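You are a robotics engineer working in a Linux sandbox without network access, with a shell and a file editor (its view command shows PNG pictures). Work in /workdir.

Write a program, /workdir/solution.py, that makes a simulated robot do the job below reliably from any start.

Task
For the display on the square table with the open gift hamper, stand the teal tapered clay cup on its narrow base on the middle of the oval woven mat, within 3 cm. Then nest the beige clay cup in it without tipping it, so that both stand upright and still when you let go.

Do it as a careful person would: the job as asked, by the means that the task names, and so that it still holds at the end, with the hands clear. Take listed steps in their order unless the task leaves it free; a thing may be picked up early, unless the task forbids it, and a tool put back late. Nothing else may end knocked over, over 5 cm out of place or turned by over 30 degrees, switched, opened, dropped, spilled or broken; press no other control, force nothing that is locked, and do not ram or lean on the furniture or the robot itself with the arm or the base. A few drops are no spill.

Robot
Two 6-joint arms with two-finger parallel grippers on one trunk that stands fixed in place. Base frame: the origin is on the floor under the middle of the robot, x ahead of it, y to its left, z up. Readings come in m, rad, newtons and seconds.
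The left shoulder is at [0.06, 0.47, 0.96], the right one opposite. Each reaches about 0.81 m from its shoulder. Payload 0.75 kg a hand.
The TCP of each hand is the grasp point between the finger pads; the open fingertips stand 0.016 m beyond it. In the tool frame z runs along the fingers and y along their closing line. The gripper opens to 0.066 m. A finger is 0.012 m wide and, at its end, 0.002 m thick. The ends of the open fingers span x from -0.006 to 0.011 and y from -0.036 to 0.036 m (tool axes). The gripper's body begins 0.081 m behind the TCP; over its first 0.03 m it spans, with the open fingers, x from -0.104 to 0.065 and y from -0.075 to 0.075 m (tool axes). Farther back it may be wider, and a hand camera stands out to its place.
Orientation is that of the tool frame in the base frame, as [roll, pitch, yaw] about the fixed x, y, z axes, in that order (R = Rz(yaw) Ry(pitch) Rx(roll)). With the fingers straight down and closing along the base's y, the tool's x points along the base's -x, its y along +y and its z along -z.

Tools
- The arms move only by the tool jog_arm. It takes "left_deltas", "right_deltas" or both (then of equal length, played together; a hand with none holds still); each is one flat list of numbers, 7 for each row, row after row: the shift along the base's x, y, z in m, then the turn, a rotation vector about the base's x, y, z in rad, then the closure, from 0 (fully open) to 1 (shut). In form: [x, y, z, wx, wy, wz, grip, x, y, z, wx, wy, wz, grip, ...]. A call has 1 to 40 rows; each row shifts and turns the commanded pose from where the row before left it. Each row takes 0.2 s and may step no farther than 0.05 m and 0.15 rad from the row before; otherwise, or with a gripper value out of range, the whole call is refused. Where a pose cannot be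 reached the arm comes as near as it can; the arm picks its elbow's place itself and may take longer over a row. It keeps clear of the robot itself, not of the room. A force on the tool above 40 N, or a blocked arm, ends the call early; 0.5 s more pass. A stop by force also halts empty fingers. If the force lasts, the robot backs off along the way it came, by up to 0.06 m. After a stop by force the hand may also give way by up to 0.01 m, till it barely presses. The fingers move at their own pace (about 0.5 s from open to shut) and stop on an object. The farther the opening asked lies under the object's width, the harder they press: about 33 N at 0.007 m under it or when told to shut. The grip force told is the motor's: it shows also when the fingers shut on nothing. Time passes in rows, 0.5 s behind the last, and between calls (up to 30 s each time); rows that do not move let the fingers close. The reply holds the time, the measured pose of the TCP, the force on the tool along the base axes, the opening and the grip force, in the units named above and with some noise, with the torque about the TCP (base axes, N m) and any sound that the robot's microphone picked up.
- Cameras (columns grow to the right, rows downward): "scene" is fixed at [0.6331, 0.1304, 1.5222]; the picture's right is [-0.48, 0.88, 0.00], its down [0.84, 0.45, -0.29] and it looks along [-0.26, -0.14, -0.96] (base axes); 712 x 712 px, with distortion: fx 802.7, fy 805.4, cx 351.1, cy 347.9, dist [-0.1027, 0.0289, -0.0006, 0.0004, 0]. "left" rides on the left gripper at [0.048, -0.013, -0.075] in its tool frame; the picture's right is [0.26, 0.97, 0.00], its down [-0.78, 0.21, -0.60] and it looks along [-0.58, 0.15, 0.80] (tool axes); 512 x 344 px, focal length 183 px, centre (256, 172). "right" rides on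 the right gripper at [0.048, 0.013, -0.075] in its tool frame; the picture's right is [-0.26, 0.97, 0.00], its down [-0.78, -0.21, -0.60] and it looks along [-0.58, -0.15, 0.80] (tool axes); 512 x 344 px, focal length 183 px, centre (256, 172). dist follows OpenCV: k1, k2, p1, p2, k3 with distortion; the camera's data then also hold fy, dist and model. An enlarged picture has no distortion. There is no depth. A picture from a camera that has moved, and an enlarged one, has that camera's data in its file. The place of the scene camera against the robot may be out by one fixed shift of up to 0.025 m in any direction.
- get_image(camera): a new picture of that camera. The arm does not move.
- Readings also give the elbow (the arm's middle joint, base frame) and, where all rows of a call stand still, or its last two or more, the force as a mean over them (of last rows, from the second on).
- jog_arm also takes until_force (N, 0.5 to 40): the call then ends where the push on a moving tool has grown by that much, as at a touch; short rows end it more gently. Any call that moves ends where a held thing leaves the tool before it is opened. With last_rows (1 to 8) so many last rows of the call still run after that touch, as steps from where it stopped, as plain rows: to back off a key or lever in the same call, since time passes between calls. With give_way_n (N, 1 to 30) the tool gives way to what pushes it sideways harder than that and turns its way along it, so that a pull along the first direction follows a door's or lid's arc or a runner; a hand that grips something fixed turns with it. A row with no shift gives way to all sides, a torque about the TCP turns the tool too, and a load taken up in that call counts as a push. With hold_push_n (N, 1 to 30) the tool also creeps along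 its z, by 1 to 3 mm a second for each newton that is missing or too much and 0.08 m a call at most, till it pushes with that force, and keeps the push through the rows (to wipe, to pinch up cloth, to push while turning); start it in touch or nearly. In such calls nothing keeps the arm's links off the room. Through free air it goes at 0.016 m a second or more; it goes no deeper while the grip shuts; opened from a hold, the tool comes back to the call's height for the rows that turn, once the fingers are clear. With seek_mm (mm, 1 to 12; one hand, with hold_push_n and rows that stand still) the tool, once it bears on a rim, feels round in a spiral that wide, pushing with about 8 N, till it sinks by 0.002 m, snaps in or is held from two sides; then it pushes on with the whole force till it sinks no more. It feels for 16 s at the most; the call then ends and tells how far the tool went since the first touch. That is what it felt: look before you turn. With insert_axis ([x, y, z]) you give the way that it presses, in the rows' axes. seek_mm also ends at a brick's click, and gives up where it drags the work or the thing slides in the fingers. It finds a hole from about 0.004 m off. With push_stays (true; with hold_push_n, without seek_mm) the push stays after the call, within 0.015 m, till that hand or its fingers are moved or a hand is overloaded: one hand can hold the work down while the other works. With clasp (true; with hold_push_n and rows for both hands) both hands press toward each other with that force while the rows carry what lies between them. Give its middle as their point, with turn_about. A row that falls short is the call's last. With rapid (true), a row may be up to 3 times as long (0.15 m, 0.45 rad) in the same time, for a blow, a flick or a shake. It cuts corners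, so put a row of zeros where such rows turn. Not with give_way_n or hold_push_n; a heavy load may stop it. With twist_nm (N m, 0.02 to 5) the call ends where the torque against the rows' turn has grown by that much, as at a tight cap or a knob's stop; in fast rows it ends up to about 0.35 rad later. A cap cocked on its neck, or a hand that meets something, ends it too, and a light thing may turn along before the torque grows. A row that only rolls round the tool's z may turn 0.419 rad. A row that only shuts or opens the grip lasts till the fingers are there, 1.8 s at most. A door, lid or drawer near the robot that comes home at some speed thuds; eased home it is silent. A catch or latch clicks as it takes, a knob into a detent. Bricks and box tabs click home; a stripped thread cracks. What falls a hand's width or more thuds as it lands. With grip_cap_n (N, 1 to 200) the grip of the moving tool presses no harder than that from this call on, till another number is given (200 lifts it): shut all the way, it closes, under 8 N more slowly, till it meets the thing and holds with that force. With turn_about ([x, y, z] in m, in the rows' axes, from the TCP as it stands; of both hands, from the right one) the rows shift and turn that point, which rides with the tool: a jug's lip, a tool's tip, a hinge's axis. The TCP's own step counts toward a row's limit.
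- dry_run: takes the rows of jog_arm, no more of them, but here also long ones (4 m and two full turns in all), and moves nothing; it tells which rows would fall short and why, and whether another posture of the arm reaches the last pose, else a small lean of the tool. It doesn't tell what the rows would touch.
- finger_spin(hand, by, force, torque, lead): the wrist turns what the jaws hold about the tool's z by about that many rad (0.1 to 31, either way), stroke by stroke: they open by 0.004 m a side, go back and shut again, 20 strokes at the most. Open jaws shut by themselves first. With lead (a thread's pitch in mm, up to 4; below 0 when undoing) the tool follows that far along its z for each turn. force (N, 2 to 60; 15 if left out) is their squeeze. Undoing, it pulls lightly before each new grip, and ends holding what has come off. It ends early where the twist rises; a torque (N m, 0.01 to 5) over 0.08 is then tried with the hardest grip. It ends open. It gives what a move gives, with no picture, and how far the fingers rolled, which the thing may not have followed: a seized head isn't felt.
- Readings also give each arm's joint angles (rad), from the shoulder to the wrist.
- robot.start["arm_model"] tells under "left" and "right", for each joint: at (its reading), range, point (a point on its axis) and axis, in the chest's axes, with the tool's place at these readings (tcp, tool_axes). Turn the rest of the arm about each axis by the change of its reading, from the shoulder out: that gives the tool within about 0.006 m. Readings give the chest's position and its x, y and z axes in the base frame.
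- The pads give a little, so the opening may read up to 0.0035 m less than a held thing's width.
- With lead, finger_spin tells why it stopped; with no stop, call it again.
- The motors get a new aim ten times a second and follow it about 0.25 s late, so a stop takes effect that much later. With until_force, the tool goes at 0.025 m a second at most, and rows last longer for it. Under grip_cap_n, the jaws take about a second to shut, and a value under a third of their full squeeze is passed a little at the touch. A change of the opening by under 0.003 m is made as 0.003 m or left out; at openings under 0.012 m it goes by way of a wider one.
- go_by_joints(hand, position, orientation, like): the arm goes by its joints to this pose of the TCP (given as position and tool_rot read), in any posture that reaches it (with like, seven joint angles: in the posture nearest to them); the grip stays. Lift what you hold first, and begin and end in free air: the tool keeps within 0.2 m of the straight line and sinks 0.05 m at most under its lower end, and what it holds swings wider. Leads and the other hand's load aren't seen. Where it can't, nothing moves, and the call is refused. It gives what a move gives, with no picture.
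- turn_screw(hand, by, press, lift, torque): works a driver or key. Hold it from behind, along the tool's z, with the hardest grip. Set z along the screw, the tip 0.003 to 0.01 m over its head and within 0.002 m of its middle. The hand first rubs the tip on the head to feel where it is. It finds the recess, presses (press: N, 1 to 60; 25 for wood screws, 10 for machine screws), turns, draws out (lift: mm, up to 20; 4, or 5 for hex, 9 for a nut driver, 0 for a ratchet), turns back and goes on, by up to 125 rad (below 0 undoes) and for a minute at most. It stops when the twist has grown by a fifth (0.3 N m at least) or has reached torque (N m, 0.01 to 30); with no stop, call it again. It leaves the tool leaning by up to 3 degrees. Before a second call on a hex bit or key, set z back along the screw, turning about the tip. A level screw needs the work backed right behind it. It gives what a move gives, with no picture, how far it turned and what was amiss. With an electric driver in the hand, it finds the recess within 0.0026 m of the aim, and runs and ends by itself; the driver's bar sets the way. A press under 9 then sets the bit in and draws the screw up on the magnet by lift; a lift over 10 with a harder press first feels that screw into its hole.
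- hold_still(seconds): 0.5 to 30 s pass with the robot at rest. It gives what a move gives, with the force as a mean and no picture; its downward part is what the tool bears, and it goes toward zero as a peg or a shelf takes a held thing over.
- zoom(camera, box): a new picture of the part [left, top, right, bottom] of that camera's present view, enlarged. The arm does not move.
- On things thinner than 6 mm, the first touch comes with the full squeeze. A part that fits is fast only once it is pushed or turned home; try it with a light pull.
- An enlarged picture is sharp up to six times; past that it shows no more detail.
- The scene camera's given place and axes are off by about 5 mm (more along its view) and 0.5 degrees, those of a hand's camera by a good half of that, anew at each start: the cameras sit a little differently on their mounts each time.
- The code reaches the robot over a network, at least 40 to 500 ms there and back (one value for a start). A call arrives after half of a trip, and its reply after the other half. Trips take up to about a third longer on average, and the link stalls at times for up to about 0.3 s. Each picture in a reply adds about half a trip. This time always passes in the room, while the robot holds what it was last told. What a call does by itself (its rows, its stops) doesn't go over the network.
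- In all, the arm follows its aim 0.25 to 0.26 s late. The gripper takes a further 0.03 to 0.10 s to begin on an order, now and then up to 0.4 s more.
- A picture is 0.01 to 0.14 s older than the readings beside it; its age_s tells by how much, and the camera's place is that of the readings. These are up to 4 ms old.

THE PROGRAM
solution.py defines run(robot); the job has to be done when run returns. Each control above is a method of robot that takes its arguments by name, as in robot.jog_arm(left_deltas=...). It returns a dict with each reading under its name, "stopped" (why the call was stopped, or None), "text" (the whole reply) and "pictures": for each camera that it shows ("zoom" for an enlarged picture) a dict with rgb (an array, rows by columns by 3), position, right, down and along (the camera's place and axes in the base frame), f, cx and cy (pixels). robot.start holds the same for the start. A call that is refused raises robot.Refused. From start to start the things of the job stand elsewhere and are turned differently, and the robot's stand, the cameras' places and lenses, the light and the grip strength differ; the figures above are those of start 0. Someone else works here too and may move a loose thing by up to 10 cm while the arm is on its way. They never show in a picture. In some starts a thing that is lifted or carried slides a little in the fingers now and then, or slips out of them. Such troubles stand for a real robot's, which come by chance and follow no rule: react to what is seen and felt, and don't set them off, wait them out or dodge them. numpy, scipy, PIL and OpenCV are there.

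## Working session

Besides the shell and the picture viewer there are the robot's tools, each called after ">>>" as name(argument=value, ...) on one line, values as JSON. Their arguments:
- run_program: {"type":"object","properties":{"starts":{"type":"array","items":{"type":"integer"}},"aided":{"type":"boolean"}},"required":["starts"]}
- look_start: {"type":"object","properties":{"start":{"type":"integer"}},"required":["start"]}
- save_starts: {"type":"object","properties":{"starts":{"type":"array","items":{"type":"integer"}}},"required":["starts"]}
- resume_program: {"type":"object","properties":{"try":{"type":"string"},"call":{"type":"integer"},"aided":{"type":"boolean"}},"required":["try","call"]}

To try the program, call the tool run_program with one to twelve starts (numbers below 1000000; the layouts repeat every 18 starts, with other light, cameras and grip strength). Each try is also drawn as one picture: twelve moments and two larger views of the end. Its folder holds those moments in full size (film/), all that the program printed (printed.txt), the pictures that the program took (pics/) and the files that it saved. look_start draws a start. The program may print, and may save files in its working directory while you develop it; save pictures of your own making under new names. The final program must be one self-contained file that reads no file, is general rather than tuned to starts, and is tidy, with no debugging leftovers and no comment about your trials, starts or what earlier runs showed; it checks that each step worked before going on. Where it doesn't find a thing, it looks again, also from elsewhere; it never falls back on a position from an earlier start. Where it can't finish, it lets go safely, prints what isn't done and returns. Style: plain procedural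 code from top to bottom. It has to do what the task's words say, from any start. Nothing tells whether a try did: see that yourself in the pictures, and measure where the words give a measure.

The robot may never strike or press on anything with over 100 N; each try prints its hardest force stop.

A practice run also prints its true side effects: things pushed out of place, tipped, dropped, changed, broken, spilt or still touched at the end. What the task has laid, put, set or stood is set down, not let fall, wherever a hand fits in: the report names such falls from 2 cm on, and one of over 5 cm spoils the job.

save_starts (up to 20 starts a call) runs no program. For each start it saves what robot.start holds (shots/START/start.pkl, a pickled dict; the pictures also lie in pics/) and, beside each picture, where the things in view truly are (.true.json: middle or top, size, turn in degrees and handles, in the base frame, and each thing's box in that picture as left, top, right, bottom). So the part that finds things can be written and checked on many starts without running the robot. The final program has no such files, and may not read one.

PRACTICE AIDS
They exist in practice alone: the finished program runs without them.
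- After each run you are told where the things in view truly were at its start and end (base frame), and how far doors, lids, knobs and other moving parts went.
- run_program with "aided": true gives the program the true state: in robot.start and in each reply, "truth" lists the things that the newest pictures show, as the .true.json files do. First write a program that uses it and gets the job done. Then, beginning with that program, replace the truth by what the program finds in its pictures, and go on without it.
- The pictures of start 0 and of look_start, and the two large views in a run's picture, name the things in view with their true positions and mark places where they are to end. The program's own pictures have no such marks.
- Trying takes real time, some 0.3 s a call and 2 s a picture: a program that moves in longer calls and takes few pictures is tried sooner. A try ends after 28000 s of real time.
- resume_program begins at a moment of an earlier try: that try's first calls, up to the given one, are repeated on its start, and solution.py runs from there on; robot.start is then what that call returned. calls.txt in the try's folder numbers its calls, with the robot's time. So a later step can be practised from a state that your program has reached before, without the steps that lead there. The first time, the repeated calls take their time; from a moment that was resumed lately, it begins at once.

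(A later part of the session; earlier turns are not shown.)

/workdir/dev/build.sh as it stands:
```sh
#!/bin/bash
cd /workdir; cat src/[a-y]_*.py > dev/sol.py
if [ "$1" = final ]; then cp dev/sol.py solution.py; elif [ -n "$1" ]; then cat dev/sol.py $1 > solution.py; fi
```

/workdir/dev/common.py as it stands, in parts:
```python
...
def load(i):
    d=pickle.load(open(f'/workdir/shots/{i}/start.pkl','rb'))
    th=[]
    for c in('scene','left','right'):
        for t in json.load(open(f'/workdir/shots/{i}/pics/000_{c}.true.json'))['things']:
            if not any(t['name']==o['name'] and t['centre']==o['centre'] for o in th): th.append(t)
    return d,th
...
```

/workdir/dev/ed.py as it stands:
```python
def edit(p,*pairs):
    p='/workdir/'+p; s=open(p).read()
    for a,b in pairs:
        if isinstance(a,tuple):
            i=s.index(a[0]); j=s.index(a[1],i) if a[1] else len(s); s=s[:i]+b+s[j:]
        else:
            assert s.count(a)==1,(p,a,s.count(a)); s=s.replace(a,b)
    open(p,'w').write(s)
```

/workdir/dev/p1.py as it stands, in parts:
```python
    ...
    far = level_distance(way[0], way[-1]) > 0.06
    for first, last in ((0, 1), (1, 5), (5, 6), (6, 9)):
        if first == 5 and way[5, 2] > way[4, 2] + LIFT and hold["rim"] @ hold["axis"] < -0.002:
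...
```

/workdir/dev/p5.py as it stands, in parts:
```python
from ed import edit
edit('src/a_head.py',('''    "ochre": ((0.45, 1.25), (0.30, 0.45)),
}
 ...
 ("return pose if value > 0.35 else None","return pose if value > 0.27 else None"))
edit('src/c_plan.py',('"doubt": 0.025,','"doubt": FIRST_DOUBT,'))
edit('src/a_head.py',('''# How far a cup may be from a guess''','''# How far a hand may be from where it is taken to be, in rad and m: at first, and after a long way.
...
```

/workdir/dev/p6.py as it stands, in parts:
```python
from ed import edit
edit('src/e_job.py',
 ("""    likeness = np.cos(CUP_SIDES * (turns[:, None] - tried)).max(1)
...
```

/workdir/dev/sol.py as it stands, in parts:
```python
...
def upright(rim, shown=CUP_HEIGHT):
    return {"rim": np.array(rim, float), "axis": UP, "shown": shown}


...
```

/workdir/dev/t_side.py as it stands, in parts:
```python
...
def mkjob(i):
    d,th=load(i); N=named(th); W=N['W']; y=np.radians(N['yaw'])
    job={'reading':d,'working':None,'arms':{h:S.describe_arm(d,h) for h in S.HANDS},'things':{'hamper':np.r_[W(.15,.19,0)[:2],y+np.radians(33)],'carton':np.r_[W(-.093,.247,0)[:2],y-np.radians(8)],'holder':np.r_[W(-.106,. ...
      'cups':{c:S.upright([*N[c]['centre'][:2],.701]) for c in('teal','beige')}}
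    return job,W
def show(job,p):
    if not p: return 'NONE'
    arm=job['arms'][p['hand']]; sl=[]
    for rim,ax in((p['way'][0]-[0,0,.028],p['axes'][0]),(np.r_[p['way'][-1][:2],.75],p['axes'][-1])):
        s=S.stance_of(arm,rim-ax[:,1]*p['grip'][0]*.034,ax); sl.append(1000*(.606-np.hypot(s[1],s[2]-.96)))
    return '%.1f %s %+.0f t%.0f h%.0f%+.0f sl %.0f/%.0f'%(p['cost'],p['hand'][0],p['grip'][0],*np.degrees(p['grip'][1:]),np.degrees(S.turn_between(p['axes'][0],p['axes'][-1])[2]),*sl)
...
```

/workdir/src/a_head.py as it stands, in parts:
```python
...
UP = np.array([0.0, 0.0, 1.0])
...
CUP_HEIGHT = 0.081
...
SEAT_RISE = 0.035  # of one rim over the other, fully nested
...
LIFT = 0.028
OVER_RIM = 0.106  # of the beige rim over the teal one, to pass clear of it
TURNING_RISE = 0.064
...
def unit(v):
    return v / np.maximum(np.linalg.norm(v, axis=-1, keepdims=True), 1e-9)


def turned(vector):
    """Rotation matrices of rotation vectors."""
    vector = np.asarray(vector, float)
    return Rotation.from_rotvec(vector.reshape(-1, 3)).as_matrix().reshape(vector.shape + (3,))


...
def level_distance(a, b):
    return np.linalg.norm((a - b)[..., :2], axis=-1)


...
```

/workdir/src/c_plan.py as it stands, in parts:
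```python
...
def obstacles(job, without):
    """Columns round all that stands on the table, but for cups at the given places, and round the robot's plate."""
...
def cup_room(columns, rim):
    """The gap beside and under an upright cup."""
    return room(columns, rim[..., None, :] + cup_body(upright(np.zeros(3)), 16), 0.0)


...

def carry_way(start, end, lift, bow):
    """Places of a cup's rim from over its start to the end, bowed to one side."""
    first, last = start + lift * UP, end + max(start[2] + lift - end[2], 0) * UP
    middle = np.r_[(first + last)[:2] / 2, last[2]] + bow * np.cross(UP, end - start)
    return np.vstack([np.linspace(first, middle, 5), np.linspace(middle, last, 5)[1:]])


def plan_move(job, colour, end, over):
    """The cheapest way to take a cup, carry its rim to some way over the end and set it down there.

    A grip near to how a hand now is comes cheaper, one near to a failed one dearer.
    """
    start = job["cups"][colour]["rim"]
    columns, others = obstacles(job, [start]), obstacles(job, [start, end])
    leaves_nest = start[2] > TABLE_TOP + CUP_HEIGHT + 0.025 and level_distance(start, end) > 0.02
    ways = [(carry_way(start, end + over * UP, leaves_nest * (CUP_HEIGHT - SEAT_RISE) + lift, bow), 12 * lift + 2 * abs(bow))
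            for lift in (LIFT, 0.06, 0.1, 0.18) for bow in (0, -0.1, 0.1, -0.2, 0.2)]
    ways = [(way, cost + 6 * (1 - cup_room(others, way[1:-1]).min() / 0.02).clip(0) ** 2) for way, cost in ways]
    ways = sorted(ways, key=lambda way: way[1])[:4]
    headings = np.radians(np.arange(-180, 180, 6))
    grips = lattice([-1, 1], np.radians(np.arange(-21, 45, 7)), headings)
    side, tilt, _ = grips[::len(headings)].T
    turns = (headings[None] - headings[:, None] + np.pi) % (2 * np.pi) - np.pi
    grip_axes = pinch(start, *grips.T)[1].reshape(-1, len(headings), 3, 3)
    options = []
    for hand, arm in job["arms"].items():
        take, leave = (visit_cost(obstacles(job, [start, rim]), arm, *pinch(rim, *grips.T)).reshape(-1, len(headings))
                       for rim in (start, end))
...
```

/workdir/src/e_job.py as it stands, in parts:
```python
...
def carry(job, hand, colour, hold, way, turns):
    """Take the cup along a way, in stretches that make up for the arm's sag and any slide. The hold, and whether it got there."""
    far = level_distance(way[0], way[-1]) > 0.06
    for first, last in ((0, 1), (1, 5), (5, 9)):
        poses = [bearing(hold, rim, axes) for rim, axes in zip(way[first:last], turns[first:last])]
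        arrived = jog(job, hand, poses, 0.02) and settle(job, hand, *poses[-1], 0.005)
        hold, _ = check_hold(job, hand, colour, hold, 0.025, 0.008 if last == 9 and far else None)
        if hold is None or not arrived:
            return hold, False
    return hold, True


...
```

View /workdir/runs/018_start34/film.png

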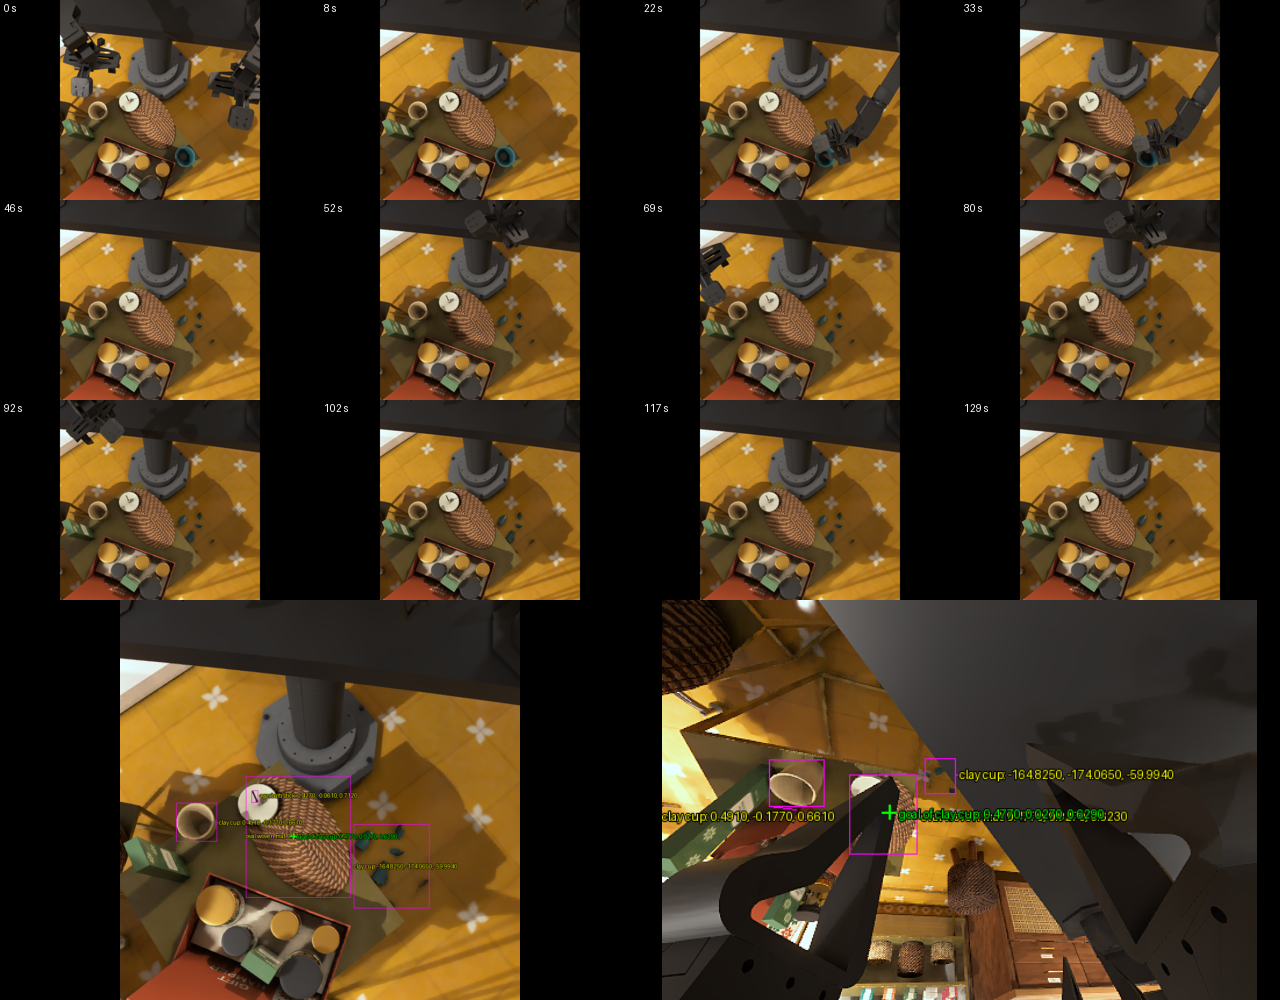

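View /workdir/runs/018_start38/film.png

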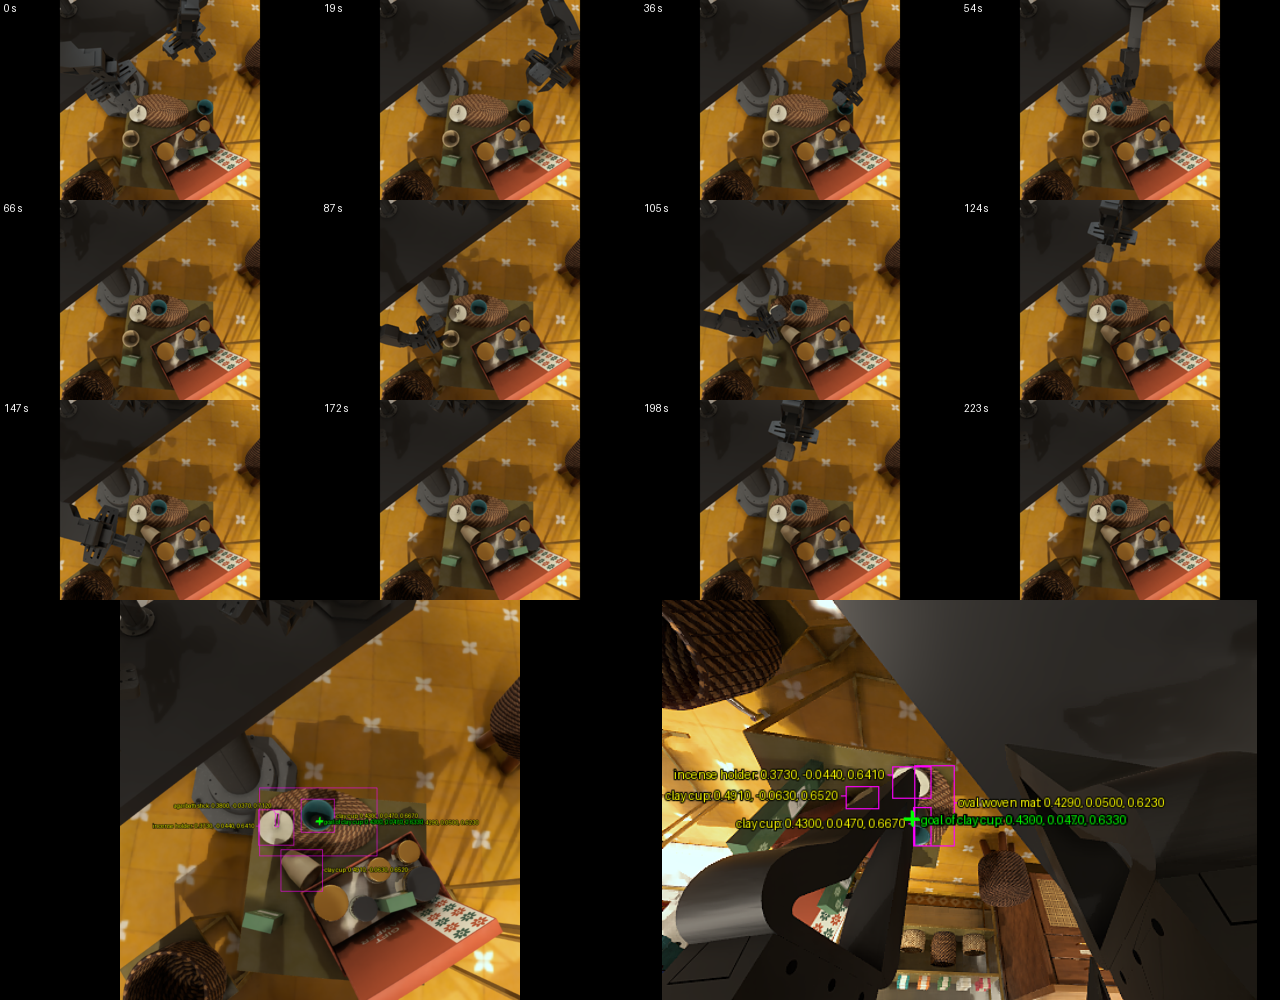

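```bash
cd /workdir && cat dev/t_plan.py dev/mkmaps.py dev/ov.py dev/common.py; grep -h "plan " runs/018_*/log.txt | cut -c1-200 | awk 'NR%2==0' | head -30; python - <<'EOF'
import json,glob
d=json.load(open(sorted(glob.glob('/workdir/shots/30/pics/*scene*.true.json'))[0]))
for t in (d if isinstance(d,list) else d.get('things',d)): print(t)
EOF
```

```text
from t_side import *
for i in range(18):
    job,W=mkjob(i); m=W(0,0,.707); job['cups']['teal']=S.upright(m); t=time.time()
    p=S.plan_move(job,'beige',m+[0,0,.047],.059,*([None] if len(sys.argv)>1 else []))
    print(i,show(job,p),(1000*(p['way'][:,2]-.701)).round(),'bow %.0f'%(1000*np.cross(S.unit(p['way'][-1]-p['way'][0])[:2],(p['way'][4]-p['way'][0])[:2])),'%.1fs'%(time.time()-t))
from common import *
import sol as S
M={}
for i in STARTS:
    d,th=load(i); N=named(th); W=N['W']; v=S.prepare(d['pictures']['scene'])
    h=S.find_hamper(v)
    if h is None: continue
    S.hide_hamper(v,h)
    T=dict(hamper=h,mat=S.find_mat(v,h),carton=S.find_carton(v,h),holder=S.find_holder(v,h)); C={}
    for col in('teal','beige'):
        (q,val),=S.round_places(v,S.likeness(v,col),0.037,S.table_places(v,0.701,0.003,h),1)
        if val>0.6: C[col]=S.upright(q)
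    M[i]=(T,C)
    f=lambda p,y,per:'  none' if p is None else '%6.1f'%((np.degrees(p[2])-y+per/2)%per-per/2)
    print(i,N['yaw'],'mat',f(T['mat'],N['yaw'],180),'hamper',f(h,N['yaw']+33,360),'carton',f(T['carton'],N['yaw']-8,180),'shift',(1000*(h[:2]-W(.15,.19,0)[:2])).round(),flush=True)
pickle.dump(M,open('maps.pkl','wb'))
from common import *
import sol as S
def spots(run):
    L=pickle.load(open(f'/workdir/runs/{run}/log.pkl','rb')); pic=None; out=[]
    for n,name,k,r in L:
        if name=='jog_arm': rd=r
        if name=='get_image': pic=(k['camera'],r)
        if name=='zoom': pic=None
        if name=='look': lk=r
        if name=='spot' and pic and pic[0]!='scene':
            p=dict(pic[1]['pictures'][pic[0]],**lk['cam']); free=np.unpackbits(k['free'])[:344*512].reshape(344,512).astype(np.float32)
            out.append(dict(run=run,n=n,p=p,free=free,cup=r,colour=k['colour'],guess=k['guess'],a=k['a'],truth=pic[1].get('truth'),look=lk,hand=pic[0]))
    return out
def draw(x,cups,scale=1.3):
    v=S.prepare(x['p']); im=cv2.resize(x['p']['rgb'][...,::-1],None,fx=scale,fy=scale,interpolation=cv2.INTER_CUBIC)
    fr=cv2.resize(x['free'],None,fx=scale,fy=scale); cv2.drawContours(im,cv2.findContours((fr>.5).astype(np.uint8),cv2.RETR_LIST,cv2.CHAIN_APPROX_NONE)[0],-1,(255,0,0),1)
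    for c,col in zip(cups,((0,0,255),(0,255,0),(255,0,255))):
        if c:
            a,b,w=S.cup_lines(v,c)
            for q in (S.project(v,c['rim']+a)+.5)*scale-.5: cv2.circle(im,tuple(q.round().astype(int)),1,col,-1)
    cv2.putText(im,'%s %d %s'%(x['run'],x['n'],x['colour']),(2,im.shape[0]-6),0,.5,(255,255,255)); return im
def sheet(ims,n=2,name='z'):
    ims=ims+[ims[0]*0]*(-len(ims)%n); cv2.imwrite(f'/workdir/view/{name}.png',np.vstack([np.hstack(ims[i:i+n]) for i in range(0,len(ims),n)]))
if __name__=='__main__':
    X=[x for x in spots(sys.argv[1]) if str(x['n']) in sys.argv[2:]]
    sheet([draw(x,[x['cup']]) for x in X])
import json,pickle,cv2,numpy as np,sys
sys.path.insert(0,'/workdir/dev')
from mont import mont
def load(i):
    d=pickle.load(open(f'/workdir/shots/{i}/start.pkl','rb'))
    th=[]
    for c in('scene','left','right'):
        for t in json.load(open(f'/workdir/shots/{i}/pics/000_{c}.true.json'))['things']:
            if not any(t['name']==o['name'] and t['centre']==o['centre'] for o in th): th.append(t)
    return d,th
def proj(p,P):
    P=np.atleast_2d(P)-p['position']
    x=P@p['right']/(P@p['along']); y=P@p['down']/(P@p['along'])
    if 'dist' in p:
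        k1,k2,p1,p2,k3=p['dist']; r=x*x+y*y; g=1+k1*r+k2*r*r+k3*r**3
        x,y=x*g+2*p1*x*y+p2*(r+2*x*x), y*g+p1*(r+2*y*y)+2*p2*x*y
    return np.c_[p['cx']+p['f']*x,p['cy']+p.get('fy',p['f'])*y]
def circ(c,r,n=60):
    a=np.linspace(0,2*np.pi,n,endpoint=False)
    return np.c_[c[0]+r*np.cos(a),c[1]+r*np.sin(a),np.full(n,c[2])]
from scipy.spatial.transform import Rotation as Rot
from scipy.optimize import least_squares
def thing_pts(t):
    c=np.array(t['centre']); s=np.array(t['size'])/2; n=t['name']
    if t['tilt']>3: return None
    a=np.linspace(0,2*np.pi,48,endpoint=False); e=np.c_[np.cos(a),np.sin(a)]
    def ring(k,z): return np.c_[e*s[:2]*k,np.full(48,z)]
    if n=='clay cup': L=np.vstack([ring(1,s[2]),ring(.88,-0.0),ring(.6,-s[2])])
    elif n in('incense box','hamper box','hamper insert','display table'): L=np.array([[x,y,z] for x in(-1,1) for y in(-1,1) for z in(-1,1)])*s
    elif 'jar' in n: L=np.vstack([ring(.95,s[2]),ring(1,0),ring(1,-s[2])])
    elif n=='oval woven mat': L=np.vstack([ring(1,s[2]),ring(1,-s[2])])
    elif n=='incense holder': L=np.vstack([ring(1,-s[2]),ring(1,-s[2]+0.01)])
    else: return None
    return c+Rot.from_euler('z',t['yaw'],degrees=True).apply(L)
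def moved(p,x):
    R=Rot.from_rotvec(x[3:]); q=dict(p); q['position']=np.array(p['position'])+x[:3]
    for k in('right','down','along'): q[k]=R.apply(np.array(p[k]))
    return q
def true_cam(p,things,verbose=False):
    T=[(thing_pts(t),np.array(t['box'],float),t['name']) for t in things if 'box' in t]
    T=[(P,b,n) for P,b,n in T if P is not None and ((P-p['position'])@p['along']).min()>0.03 and np.abs(b).max()<900]
    def res(x):
        q=moved(p,x); o=[]
        for P,b,n in T:
            u=proj(q,P); o.append(np.r_[u.min(0),u.max(0)]-b)
        return np.r_[np.concatenate(o),x[:3]/0.03,x[3:]/0.3]
    s=least_squares(res,np.zeros(6),x_scale=0.01); s=least_squares(res,s.x,loss='cauchy',f_scale=1,x_scale=0.01)
    r=res(s.x)[:-6]
    if verbose:
        for (P,b,n),e in zip(T,r.reshape(-1,4)): print('    ',n,b,e.round(1))
    return s.x,np.median(np.abs(r)),len(T)
import os
STARTS=sorted(int(x) for x in os.listdir('/workdir/shots'))
def scene_true(i):
    f=f'/workdir/shots/{i}/cam.pkl'; d,th=load(i)
    if not os.path.exists(f):
        x,e,n=true_cam(d['pictures']['scene'],json.load(open(f'/workdir/shots/{i}/pics/000_scene.true.json'))['things']); pickle.dump(x,open(f,'wb'))
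    return d,th,moved(d['pictures']['scene'],pickle.load(open(f,'rb')))
def named(th):
    m=[t for t in th if t['name']=='oval woven mat'][0]; a=np.radians(m['yaw']+180); u=np.array([np.cos(a),np.sin(a),0]); v=np.array([u[1],-u[0],0]); c=np.array(m['centre'])*[1,1,0]
    cups=sorted([t for t in th if t['name']=='clay cup'],key=lambda t:-(np.array(t['centre'])-c)@u)
    W=lambda a,b,z:c+a*u+b*v+[0,0,z]
    return dict(teal=cups[0],beige=cups[1],mat=m,W=W,yaw=m['yaw'])
    plan teal ('cost 1.81', 'left', (-1.0), array([21., 12.]), 'turn -18', [[0.593, 0.189, 0.729], [0.489, 0.134, 0.735], [0.451, 0.023, 0.735]])
    plan beige ('cost 4.80', 'right', (-1.0), array([21., 96.]), 'turn -48', [[0.491, -0.156, 0.729], [0.489, -0.063, 0.813], [0.451, 0.023, 0.813]])
    plan teal ('cost 1.68', 'left', (1.0), array([ 28., -66.]), 'turn -18', [[0.599, 0.185, 0.729], [0.531, 0.088, 0.735], [0.463, -0.009, 0.735]])
    plan teal ('cost 1.23', 'left', (1.0), array([ 28., -84.]), 'turn -12', [[0.599, 0.185, 0.729], [0.531, 0.088, 0.735], [0.463, -0.009, 0.735]])
    plan beige ('cost 3.01', 'right', (1.0), array([ -7., -78.]), 'turn 6', [[0.507, -0.189, 0.729], [0.505, -0.096, 0.813], [0.467, -0.01, 0.813]])
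    plan teal ('cost 1.48', 'left', (-1.0), array([21., 18.]), 'turn -18', [[0.584, 0.184, 0.729], [0.479, 0.127, 0.735], [0.441, 0.014, 0.735]])
    plan beige ('cost 3.56', 'right', (-1.0), array([-14., 150.]), 'turn 42', [[0.467, -0.178, 0.729], [0.456, -0.081, 0.813], [0.444, 0.016, 0.813]])
    plan teal ('cost 0.91', 'left', (-1.0), array([14.,  6.]), 'turn -6', [[0.57, 0.203, 0.729], [0.481, 0.132, 0.735], [0.426, 0.031, 0.735]])
    plan beige ('cost 3.30', 'right', (-1.0), array([-14., 144.]), 'turn 48', [[0.44, -0.167, 0.729], [0.452, -0.066, 0.813], [0.425, 0.032, 0.813]])
    plan teal ('cost 0.53', 'left', (-1.0), array([14.,  6.]), 'turn -6', [[0.56, 0.22, 0.729], [0.487, 0.121, 0.735], [0.413, 0.023, 0.735]])
    plan beige ('cost 2.61', 'right', (-1.0), array([ 21., 108.]), 'turn -60', [[0.444, -0.153, 0.729], [0.448, -0.06, 0.813], [0.416, 0.027, 0.813]])
    plan teal ('cost 0.62', 'left', (-1.0), array([14.,  6.]), 'turn -6', [[0.551, 0.198, 0.729], [0.49, 0.11, 0.735], [0.43, 0.022, 0.735]])
    plan teal ('cost 0.84', 'left', (-1.0), array([21., 12.]), 'turn -18', [[0.551, 0.198, 0.729], [0.49, 0.11, 0.735], [0.43, 0.022, 0.735]])
    plan beige ('cost 3.38', 'right', (1.0), array([ -7., -72.]), 'turn -6', [[0.457, -0.17, 0.729], [0.467, -0.076, 0.813], [0.44, 0.016, 0.813]])
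    plan teal ('cost 2.04', 'left', (1.0), array([ 28., -66.]), 'turn -24', [[0.616, 0.191, 0.729], [0.527, 0.12, 0.735], [0.473, 0.021, 0.735]])
    plan teal ('cost 1.60', 'left', (1.0), array([ 28., -60.]), 'turn -24', [[0.624, 0.223, 0.729], [0.559, 0.132, 0.735], [0.494, 0.042, 0.735]])
    plan teal ('cost 1.78', 'left', (1.0), array([ 28., -66.]), 'turn -18', [[0.624, 0.223, 0.729], [0.559, 0.132, 0.735], [0.494, 0.042, 0.735]])
    plan beige ('cost 6.04', 'right', (-1.0), array([35., 78.]), 'turn -36', [[0.524, -0.142, 0.729], [0.545, -0.049, 0.813], [0.495, 0.033, 0.813]])
    plan teal ('cost 1.73', 'left', (1.0), array([ 28., -72.]), 'turn -24', [[0.605, 0.19, 0.729], [0.517, 0.119, 0.735], [0.463, 0.02, 0.735]])
    plan beige ('cost 3.82', 'right', (-1.0), array([21., 96.]), 'turn -48', [[0.507, -0.158, 0.729], [0.502, -0.063, 0.813], [0.46, 0.022, 0.813]])
    plan beige ('cost 3.64', 'right', (-1.0), array([ 21., 102.]), 'turn -54', [[0.507, -0.158, 0.729], [0.502, -0.063, 0.813], [0.46, 0.022, 0.813]])
    plan teal ('cost 1.65', 'left', (-1.0), array([21.,  6.]), 'turn -6', [[0.648, 0.214, 0.761], [0.576, 0.129, 0.761], [0.503, 0.044, 0.761]])
    plan beige ('cost 6.20', 'right', (-1.0), array([35., 84.]), 'turn -36', [[0.517, -0.163, 0.729], [0.553, -0.054, 0.813], [0.504, 0.049, 0.813]])
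    plan teal ('cost 0.82', 'left', (1.0), array([ 21., -84.]), 'turn -24', [[0.575, 0.212, 0.729], [0.486, 0.14, 0.735], [0.43, 0.04, 0.735]])
    plan beige ('cost 3.85', 'right', (-1.0), array([-14., 150.]), 'turn 42', [[0.459, -0.161, 0.729], [0.444, -0.063, 0.813], [0.429, 0.036, 0.813]])
    plan beige ('cost 5.12', 'right', (-1.0), array([35., 84.]), 'turn -42', [[0.459, -0.161, 0.729], [0.484, -0.056, 0.813], [0.429, 0.036, 0.813]])
    plan teal ('cost 1.38', 'right', (-1.0), array([ 21., -54.]), 'turn -54', [[0.549, -0.484, 0.729], [0.434, -0.448, 0.735], [0.326, -0.501, 0.735]])
    plan beige ('cost 9.82', 'right', (-1.0), array([ -7., -54.]), 'turn 0', [[0.205, -0.669, 0.761], [0.265, -0.59, 0.813], [0.325, -0.51, 0.813]])
{'name': 'clay cup', 'centre': [0.571, 0.192, 0.661], 'size': [0.078, 0.074, 0.082], 'yaw': -135.0, 'tilt': 0, 'foot_top_z': [0.62, 0.702], 'box': [284, 520, 341, 578]}
{'name': 'oval woven mat', 'centre': [0.427, 0.023, 0.623], 'size': [0.308, 0.176, 0.006], 'yaw': -135.0, 'tilt': 0, 'foot_top_z': [0.62, 0.626], 'box': [248, 293, 365, 493]}
{'name': 'clay cup', 'centre': [0.453, -0.169, 0.661], 'size': [0.078, 0.074, 0.082], 'yaw': -130.0, 'tilt': 0, 'foot_top_z': [0.62, 0.702], 'box': [171, 278, 227, 332]}
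{'name': 'agarbatti stick', 'centre': [0.378, -0.065, 0.712], 'size': [0.003, 0.003, 0.15], 'yaw': -135.0, 'tilt': 8, 'foot_top_z': [0.637, 0.786], 'box': [277, 313, 290, 321]}
{'name': 'incense box', 'centre': [0.536, -0.218, 0.737], 'size': [0.055, 0.026, 0.235], 'yaw': -143.0, 'tilt': 0, 'foot_top_z': [0.62, 0.855], 'box': [75, 282, 163, 348]}
{'name': 'snack jar', 'centre': [0.598, -0.09, 0.726], 'size': [0.078, 0.078, 0.085], 'yaw': -146.0, 'tilt': 0, 'foot_top_z': [0.684, 0.769], 'box': [118, 384, 189, 443]}
{'name': 'incense holder', 'centre': [0.371, -0.071, 0.641], 'size': [0.09, 0.09, 0.03], 'yaw': -135.0, 'tilt': 0, 'foot_top_z': [0.626, 0.656], 'box': [261, 292, 320, 351]}
{'name': 'spice jar', 'centre': [0.654, -0.044, 0.725], 'size': [0.056, 0.056, 0.082], 'yaw': -154.0, 'tilt': 0, 'foot_top_z': [0.684, 0.766], 'box': [118, 446, 175, 489]}
{'name': 'snack jar', 'centre': [0.615, 0.036, 0.718], 'size': [0.056, 0.056, 0.068], 'yaw': -162.0, 'tilt': 0, 'foot_top_z': [0.684, 0.752], 'box': [184, 467, 234, 513]}
{'name': 'incense box', 'centre': [0.683, 0.012, 0.756], 'size': [0.055, 0.026, 0.145], 'yaw': -115.0, 'tilt': 0, 'foot_top_z': [0.684, 0.829], 'box': [115, 486, 182, 548]}
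{'name': 'hamper insert', 'centre': [0.641, 0.0, 0.654], 'size': [0.275, 0.132, 0.06], 'yaw': -102.0, 'tilt': 0, 'foot_top_z': [0.624, 0.684], 'box': [98, 377, 272, 592]}
{'name': 'snack jar', 'centre': [0.629, 0.113, 0.717], 'size': [0.054, 0.054, 0.066], 'yaw': -170.0, 'tilt': 0, 'foot_top_z': [0.684, 0.75], 'box': [217, 515, 264, 562]}
{'name': 'hamper box', 'centre': [0.668, -0.006, 0.672], 'size': [0.29, 0.2, 0.105], 'yaw': -102.0, 'tilt': 0, 'foot_top_z': [0.62, 0.725], 'box': [56, 365, 286, 629]}
{'name': 'hamper lid', 'centre': [0.756, -0.024, 0.763], 'size': [0.275, 0.28, 0.028], 'yaw': -102.0, 'tilt': 77, 'foot_top_z': [0.624, 0.903], 'box': [-24, 427, 197, 690]}
{'name': 'snack jar', 'centre': [0.694, 0.079, 0.736], 'size': [0.076, 0.076, 0.105], 'yaw': -178.0, 'tilt': 0, 'foot_top_z': [0.684, 0.789], 'box': [145, 521, 221, 594]}
{'name': 'display table', 'centre': [0.578, -0.044, 0.31], 'size': [0.452, 0.452, 0.62], 'yaw': -135.0, 'tilt': 0, 'foot_top_z': [0.0, 0.62], 'box': [64, 284, 355, 583]}
```

```bash
cd /workdir && cp -r src src_018 && cat dev/t_side.py | head -30 && cat > dev/p7.py <<'EOF'
from ed import edit
edit('src/c_plan.py',
 (("def carry_way(", "def plan_move("), '''def carry_way(start, end, lift, bow):
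    """Places of a cup's rim: lifted, carried low to beside the end by a way that bows, raised there and taken over the end."""
    first, last = start + lift * UP, end + max(start[2] + lift - end[2], 0) * UP
    beside = last + turned(bow * UP) @ unit((start - end) * [1, 1, 0]) * min(level_distance(start, end), BESIDE)
    return np.vstack([np.linspace(first, np.r_[beside[:2], first[2]], 5), np.linspace(beside, last, 4)])


def carry_ways(columns, start, end, least):
    """For each of some lifts beyond the least, the two ways that leave a cup most room, and their costs."""
    ways = []
    for extra in (0, 0.014, 0.035, 0.07, 0.15):
        bowed = [(carry_way(start, end, least + extra, bow), 10 * np.sqrt(extra) + abs(bow)) for bow in (0, -0.15, 0.15, -0.3, 0.3)]
        costs = [(way, cost + 6 * (1 - cup_room(columns, way[1:-1]).min() / 0.02).clip(0) ** 2) for way, cost in bowed]
        ways += sorted(costs, key=lambda way: way[1])[:2]
    return ways


'''),
 (("    ways = [(carry_way(start, end + over", "    headings = np.radians"), '''    ways = carry_ways(others, start, end + over * UP, LIFT + leaves_nest * (CUP_HEIGHT - SEAT_RISE))
'''))
edit('src/a_head.py', ("OVER_RIM = 0.106", "BESIDE = 0.105  # from one cup's axis to the other's, to pass clear of it\nOVER_RIM = 0.106"))
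edit('src/e_job.py', ("((0, 1), (1, 5), (5, 9))", "((0, 1), (1, 5), (5, 6), (6, 9))"))
EOF
cd dev && python p7.py && bash build.sh && cat > t_plan.py <<'EOF'
from t_side import *
def line(job,p,col):
    if p is None: return 'NONE'
    w=p['way']; o=S.obstacles(job,[w[0],w[-1]])
    return '%s %s lift %.0f bow %.0f cuproom %s'%(col,show(job,p),1000*(w[0,2]-.701),np.degrees(np.arcsin(np.cross(S.unit((w[0]-w[-1])*[1,1,0]),S.unit((w[4]-w[-1])*[1,1,0]))[2])),(1000*S.cup_room(o,w)).round().astype(int))
for i in range(18):
    job,W=mkjob(i); m=W(0,0,.707); t=time.time()
    print(i,line(job,S.plan_move(job,'teal',m,S.LIFT),'T'))
    job['cups']['teal']=S.upright(m)
    print('  ',line(job,S.plan_move(job,'beige',m+[0,0,.047],.059),'B'),'%.1fs'%(time.time()-t))
EOF
python t_plan.py
```

```text
from common import *
import sol as S, time
np.set_printoptions(suppress=True,precision=2,linewidth=200)
def mkjob(i):
    d,th=load(i); N=named(th); W=N['W']; y=np.radians(N['yaw'])
    job={'reading':d,'working':None,'arms':{h:S.describe_arm(d,h) for h in S.HANDS},'things':{'hamper':np.r_[W(.15,.19,0)[:2],y+np.radians(33)],'carton':np.r_[W(-.093,.247,0)[:2],y-np.radians(8)],'holder':np.r_[W(-.106,.027,0)[:2],0],'mat':np.r_[W(0,0,0)[:2],y]},
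      'cups':{c:S.upright([*N[c]['centre'][:2],.701]) for c in('teal','beige')}}
    return job,W
def show(job,p):
    if not p: return 'NONE'
    arm=job['arms'][p['hand']]; sl=[]
    for rim,ax in((p['way'][0]-[0,0,.028],p['axes'][0]),(np.r_[p['way'][-1][:2],.75],p['axes'][-1])):
        s=S.stance_of(arm,rim-ax[:,1]*p['grip'][0]*.034,ax); sl.append(1000*(.606-np.hypot(s[1],s[2]-.96)))
    return '%.1f %s %+.0f t%.0f h%.0f%+.0f sl %.0f/%.0f'%(p['cost'],p['hand'][0],p['grip'][0],*np.degrees(p['grip'][1:]),np.degrees(S.turn_between(p['axes'][0],p['axes'][-1])[2]),*sl)
if __name__=='__main__':
  for i in range(18):
    job,W=mkjob(i); m=W(0,0,.707); o=[show(job,S.plan_move(job,'teal',m,S.LIFT))]
    job['cups']['teal']=S.upright(m); o.append(show(job,S.plan_move(job,'beige',m+[0,0,.047],.054)))
    job['cups']['beige']=S.upright(m+[0,0,.045]); o.append(show(job,S.plan_move(job,'beige',m+[0,0,.047],S.LIFT)))
    for h in S.HANDS:
        c,_,p,a=S.side_pose(job,h,m+[0,0,.04]); cam=p+a@job['arms'][h]['mount'][0]-m-[0,0,.04]; o.append('%.1f %.0f@%.0f'%(c,1000*np.linalg.norm(cam),np.degrees(np.arccos(S.unit(cam)[2]))))
    print(i,' | '.join(o))
0 T 1.2 l -1 t21 h12-18 sl 84/90 lift 28 bow 17 cuproom [ 9 19 40 62 83 83 90 76 44]
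   B 5.2 r +1 t-7 h-72+0 sl 139/50 lift 63 bow 9 cuproom [38 37 39 40 36 41 33 38 54] 2.8s
1 T 1.5 l +1 t28 h-66-30 sl 85/106 lift 28 bow 17 cuproom [ 8 19 40 61 83 83 90 76 44]
   B 7.5 r -1 t35 h90-48 sl 170/44 lift 98 bow 17 cuproom [36 50 44 37 37 42 33 38 54] 2.7s
2 T 0.6 l -1 t14 h12+6 sl 100/112 lift 28 bow 17 cuproom [ 9 19 40 62 83 83 90 76 44]
   B 7.0 r -1 t-14 h150+42 sl 155/38 lift 63 bow 9 cuproom [33 52 41 31 26 32 26 35 54] 2.9s
3 T 0.6 r -1 t21 h-60-30 sl 108/295 lift 28 bow 17 cuproom [ 9 19 40 61 83 83 90 76 44]
   B 7.3 r +1 t-14 h-96+54 sl 332/323 lift 178 bow 0 cuproom [34 40 38 43 34 34 32 44 68] 3.1s
4 T 1.9 l +1 t28 h-66-18 sl 82/78 lift 28 bow 0 cuproom [18 22 34 46 58 59 74 77 44]
   B 4.7 r +1 t-7 h-78+6 sl 148/53 lift 63 bow 17 cuproom [37 45 40 41 42 48 39 41 54] 3.0s
5 T 1.0 l +1 t28 h-72-18 sl 99/94 lift 28 bow 0 cuproom [29 24 34 47 61 61 75 77 44]
   B 5.1 r +1 t-7 h-78+6 sl 137/52 lift 63 bow 9 cuproom [37 37 38 40 36 42 33 38 54] 2.9s
6 T 1.1 l -1 t28 h-18-36 sl 240/332 lift 28 bow 17 cuproom [ 9 19 40 61 70 70 83 76 44]
   B 2.6 l +1 t14 h-120+18 sl 211/374 lift 28 bow 9 cuproom [42 43 32 23 20 31 25 35 54] 2.8s
7 T 0.6 l +1 t21 h-90-24 sl 104/120 lift 28 bow 17 cuproom [ 9 18 40 61 83 83 90 76 44]
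   B 8.1 r +1 t-14 h-72+0 sl 135/39 lift 42 bow 9 cuproom [32 36 36 35 31 41 33 38 54] 2.7s
8 T 1.7 l +1 t28 h-72-24 sl 84/89 lift 28 bow 17 cuproom [ 9 19 40 62 83 83 90 76 44]
   B 5.1 r +1 t-7 h-66-6 sl 146/52 lift 63 bow 9 cuproom [35 45 44 35 31 37 30 37 54] 3.0s
9 T 1.2 l +1 t28 h-66-24 sl 87/98 lift 28 bow -0 cuproom [34 20 27 43 59 59 74 77 44]
   B 5.8 r -1 t28 h0+42 sl 118/51 lift 98 bow 0 cuproom [17 40 48 31 20 23 20 32 54] 3.0s
10 T 0.9 l +1 t28 h-72-18 sl 97/98 lift 28 bow 0 cuproom [30 26 36 49 61 62 76 77 44]
   B 7.0 r -1 t21 h90-42 sl 141/41 lift 98 bow 9 cuproom [37 48 48 42 38 42 34 38 54] 2.9s
11 T 1.1 l +1 t28 h-66-24 sl 91/98 lift 28 bow 0 cuproom [25 20 30 44 58 59 74 77 44]
   B 5.8 r -1 t28 h90-48 sl 182/55 lift 98 bow 17 cuproom [41 51 41 36 37 42 33 38 54] 3.0s
12 T 0.7 l -1 t21 h18-12 sl 104/107 lift 28 bow 17 cuproom [ 8 19 40 61 83 83 90 76 44]
   B 5.1 r -1 t7 h132-18 sl 155/48 lift 28 bow 9 cuproom [37 46 33 24 20 31 25 35 54] 2.9s
13 T 0.6 l -1 t14 h12+6 sl 97/113 lift 28 bow 17 cuproom [ 9 19 40 62 83 83 90 76 44]
   B 6.8 r -1 t35 h90-48 sl 202/54 lift 178 bow 9 cuproom [46 59 53 43 39 39 35 46 68] 2.7s
14 T 0.3 l -1 t14 h12-6 sl 98/97 lift 28 bow -0 cuproom [30 19 28 43 59 59 74 77 44]
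   B 5.0 r +1 t-14 h-72+0 sl 151/60 lift 42 bow 9 cuproom [45 41 36 30 28 38 30 37 54] 2.9s
15 T 0.4 l -1 t14 h6-6 sl 104/91 lift 28 bow -0 cuproom [27 30 41 51 62 63 76 77 44]
   B 5.0 r +1 t-7 h-72+0 sl 160/48 lift 63 bow 17 cuproom [37 48 42 41 42 47 37 40 54] 2.9s
16 T 1.8 l +1 t28 h-66-24 sl 78/97 lift 28 bow 17 cuproom [ 9 19 40 62 83 83 90 76 44]
   B 6.3 r -1 t35 h90-48 sl 180/58 lift 178 bow 0 cuproom [45 61 48 33 24 24 25 42 68] 2.8s
17 T 1.7 l -1 t28 h6-18 sl 80/86 lift 28 bow 0 cuproom [25 26 38 50 61 62 76 77 44]
   B 7.5 r -1 t35 h78-36 sl 155/50 lift 178 bow 0 cuproom [45 62 54 41 34 34 31 44 68] 3.2s
```

```bash
cd /workdir && cat > dev/p8.py <<'EOF'
from ed import edit
edit('src/c_plan.py',
 (("def carry_way(", "def plan_move("), '''def carry_way(start, end, lift, climb, bow):
    """Places of a cup's rim: lifted, carried with a climb and a bow to beside the end, raised there and taken over the end."""
    first, last = start + lift * UP, end + max(start[2] + lift + climb - end[2], 0) * UP
    beside = last + turned(bow * UP) @ unit((start - end) * [1, 1, 0]) * min(level_distance(start, end), BESIDE)
    return np.vstack([np.linspace(first, np.r_[beside[:2], first[2] + climb], 5), np.linspace(beside, last, 4)])


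def carry_ways(columns, start, end, least):
    """For each of some heights over the least lift, the two ways that leave a cup most room, and their costs. Low is cheap."""
    ways = []
    for lift, climb in ((0, 0), (0, 0.02), (0, 0.045), (0, 0.08), (0.035, 0.045), (0.08, 0), (0.15, 0)):
        bowed = [(carry_way(start, end, least + lift, climb, bow), 10 * np.sqrt(lift + climb / 2) + 10 * lift + abs(bow))
                 for bow in (0, -0.15, 0.15, -0.3, 0.3)]
        costs = [(way, cost + 6 * (1 - cup_room(columns, way[1:-1]).min() / 0.02).clip(0) ** 2) for way, cost in bowed]
        ways += sorted(costs, key=lambda way: way[1])[:2]
    return ways


'''))
edit('dev/t_plan.py', ("lift %.0f bow", "lift %s bow"), ("1000*(w[0,2]-.701)", "(1000*(w[[0,4,5],2]-.701)).round().astype(int)"))
EOF
cd dev && python p8.py && sed -i 's/lift, climb, bow/lift, gain, bow/; s/carried with a climb and a bow to/carried, gaining height and bowing aside, to/; s/lift + climb/lift + gain/g; s/first\[2\] + climb/first[2] + gain/; s/for lift, climb in/for lift, gain in/' ../src/c_plan.py && grep -n "climb\|gain" ../src/c_plan.py; bash build.sh && python t_plan.py
```

```text
136:def carry_way(start, end, lift, gain, bow):
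137:    """Places of a cup's rim: lifted, carried, gaining height and bowing aside, to beside the end, raised there and taken over the end."""
138:    first, last = start + lift * UP, end + max(start[2] + lift + gain - end[2], 0) * UP
140:    return np.vstack([np.linspace(first, np.r_[beside[:2], first[2] + gain], 5), np.linspace(beside, last, 4)])
146:    for lift, gain in ((0, 0), (0, 0.02), (0, 0.045), (0, 0.08), (0.035, 0.045), (0.08, 0), (0.15, 0)):
147:        bowed = [(carry_way(start, end, least + lift, gain, bow), 10 * np.sqrt(lift + gain / 2) + 10 * lift + abs(bow))
0 T 1.2 l -1 t21 h12-18 sl 84/90 lift [28 28 34] bow 17 cuproom [ 9 19 40 62 83 83 90 76 44]
   B 4.7 r +1 t-7 h-78+6 sl 136/50 lift [ 28  73 112] bow 9 cuproom [35 35 39 40 36 41 33 38 54] 3.3s
1 T 1.5 l +1 t28 h-66-30 sl 85/106 lift [28 28 34] bow 17 cuproom [ 8 19 40 61 83 83 90 76 44]
   B 6.6 r -1 t35 h90-48 sl 160/44 lift [ 28 108 112] bow 17 cuproom [36 50 43 35 40 42 33 38 54] 3.3s
2 T 0.6 l -1 t14 h12+6 sl 100/112 lift [28 28 34] bow 17 cuproom [ 9 19 40 62 83 83 90 76 44]
   B 6.6 r -1 t-14 h150+42 sl 151/38 lift [ 28  73 112] bow 9 cuproom [33 50 39 31 26 32 26 35 54] 3.3s
3 T 0.6 r -1 t21 h-60-30 sl 108/295 lift [28 28 34] bow 17 cuproom [ 9 19 40 61 83 83 90 76 44]
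   B 8.8 r +1 t-14 h-96+54 sl 332/323 lift [178 178 178] bow 0 cuproom [34 40 38 43 34 34 32 44 68] 3.6s
4 T 1.9 l +1 t28 h-66-18 sl 82/78 lift [28 28 34] bow 0 cuproom [18 22 34 46 58 59 74 77 44]
   B 4.1 r +1 t-7 h-78+6 sl 144/53 lift [ 28  73 112] bow 17 cuproom [37 42 40 41 43 48 39 41 54] 3.4s
5 T 1.0 l +1 t28 h-72-18 sl 99/94 lift [28 28 34] bow 0 cuproom [29 24 34 47 61 61 75 77 44]
   B 4.5 r +1 t-7 h-78+6 sl 134/52 lift [ 28  73 112] bow 9 cuproom [35 34 38 40 36 42 33 38 54] 3.5s
6 T 1.1 l -1 t28 h-18-36 sl 240/332 lift [28 28 34] bow 17 cuproom [ 9 19 40 61 70 70 83 76 44]
   B 2.6 l +1 t14 h-120+18 sl 211/374 lift [ 28  28 112] bow 9 cuproom [42 43 32 23 20 31 25 35 54] 3.2s
7 T 0.6 l +1 t21 h-90-24 sl 104/120 lift [28 28 34] bow 17 cuproom [ 9 18 40 61 83 83 90 76 44]
   B 7.5 r -1 t-14 h150+42 sl 133/39 lift [ 28  48 112] bow 0 cuproom [32 37 38 26 20 27 22 33 54] 3.2s
8 T 1.7 l +1 t28 h-72-24 sl 84/89 lift [28 28 34] bow 17 cuproom [ 9 19 40 62 83 83 90 76 44]
   B 4.7 r +1 t-7 h-66-6 sl 142/52 lift [ 28  73 112] bow 9 cuproom [35 42 41 35 31 37 30 37 54] 3.1s
9 T 1.2 l +1 t28 h-66-24 sl 87/98 lift [28 28 34] bow -0 cuproom [34 20 27 43 59 59 74 77 44]
   B 6.4 r -1 t28 h0+42 sl 116/51 lift [ 63 108 112] bow 0 cuproom [17 40 47 30 23 23 20 32 54] 3.1s
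10 T 0.9 l +1 t28 h-72-18 sl 97/98 lift [28 28 34] bow 0 cuproom [30 26 36 49 61 62 76 77 44]
   B 6.4 r -1 t21 h108-60 sl 119/41 lift [ 28  73 112] bow 9 cuproom [33 33 38 41 37 42 34 38 54] 3.1s
11 T 1.1 l +1 t28 h-66-24 sl 91/98 lift [28 28 34] bow 0 cuproom [25 20 30 44 58 59 74 77 44]
   B 5.0 r -1 t28 h90-48 sl 174/55 lift [ 28 108 112] bow 17 cuproom [41 46 40 35 40 42 33 38 54] 3.1s
12 T 0.7 l -1 t21 h18-12 sl 104/107 lift [28 28 34] bow 17 cuproom [ 8 19 40 61 83 83 90 76 44]
   B 4.6 r -1 t-14 h150+42 sl 170/61 lift [ 28  73 112] bow 9 cuproom [37 46 36 29 25 31 25 35 54] 3.0s
13 T 0.6 l -1 t14 h12+6 sl 97/113 lift [28 28 34] bow 17 cuproom [ 9 19 40 62 83 83 90 76 44]
   B 6.7 r -1 t28 h96-48 sl 180/43 lift [ 28 108 112] bow 17 cuproom [41 48 40 33 38 40 32 37 54] 2.9s
14 T 0.3 l -1 t14 h12-6 sl 98/97 lift [28 28 34] bow -0 cuproom [30 19 28 43 59 59 74 77 44]
   B 4.8 r +1 t-14 h-72+0 sl 149/60 lift [ 28  48 112] bow 9 cuproom [42 39 35 31 30 38 30 37 54] 3.0s
15 T 0.4 l -1 t14 h6-6 sl 104/91 lift [28 28 34] bow -0 cuproom [27 30 41 51 62 63 76 77 44]
   B 4.6 r +1 t-7 h-78+6 sl 157/48 lift [ 28  73 112] bow 17 cuproom [37 45 42 41 42 47 37 40 54] 3.0s
16 T 1.8 l +1 t28 h-66-24 sl 78/97 lift [28 28 34] bow 17 cuproom [ 9 19 40 62 83 83 90 76 44]
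   B 6.1 r -1 t35 h90-48 sl 172/58 lift [ 28 108 112] bow 17 cuproom [40 49 40 32 38 39 31 37 54] 2.9s
17 T 1.7 l -1 t28 h6-18 sl 80/86 lift [28 28 34] bow 0 cuproom [25 26 38 50 61 62 76 77 44]
   B 7.3 r -1 t35 h84-42 sl 140/50 lift [ 28 108 112] bow 9 cuproom [40 48 40 32 34 35 28 36 54] 3.0s
```

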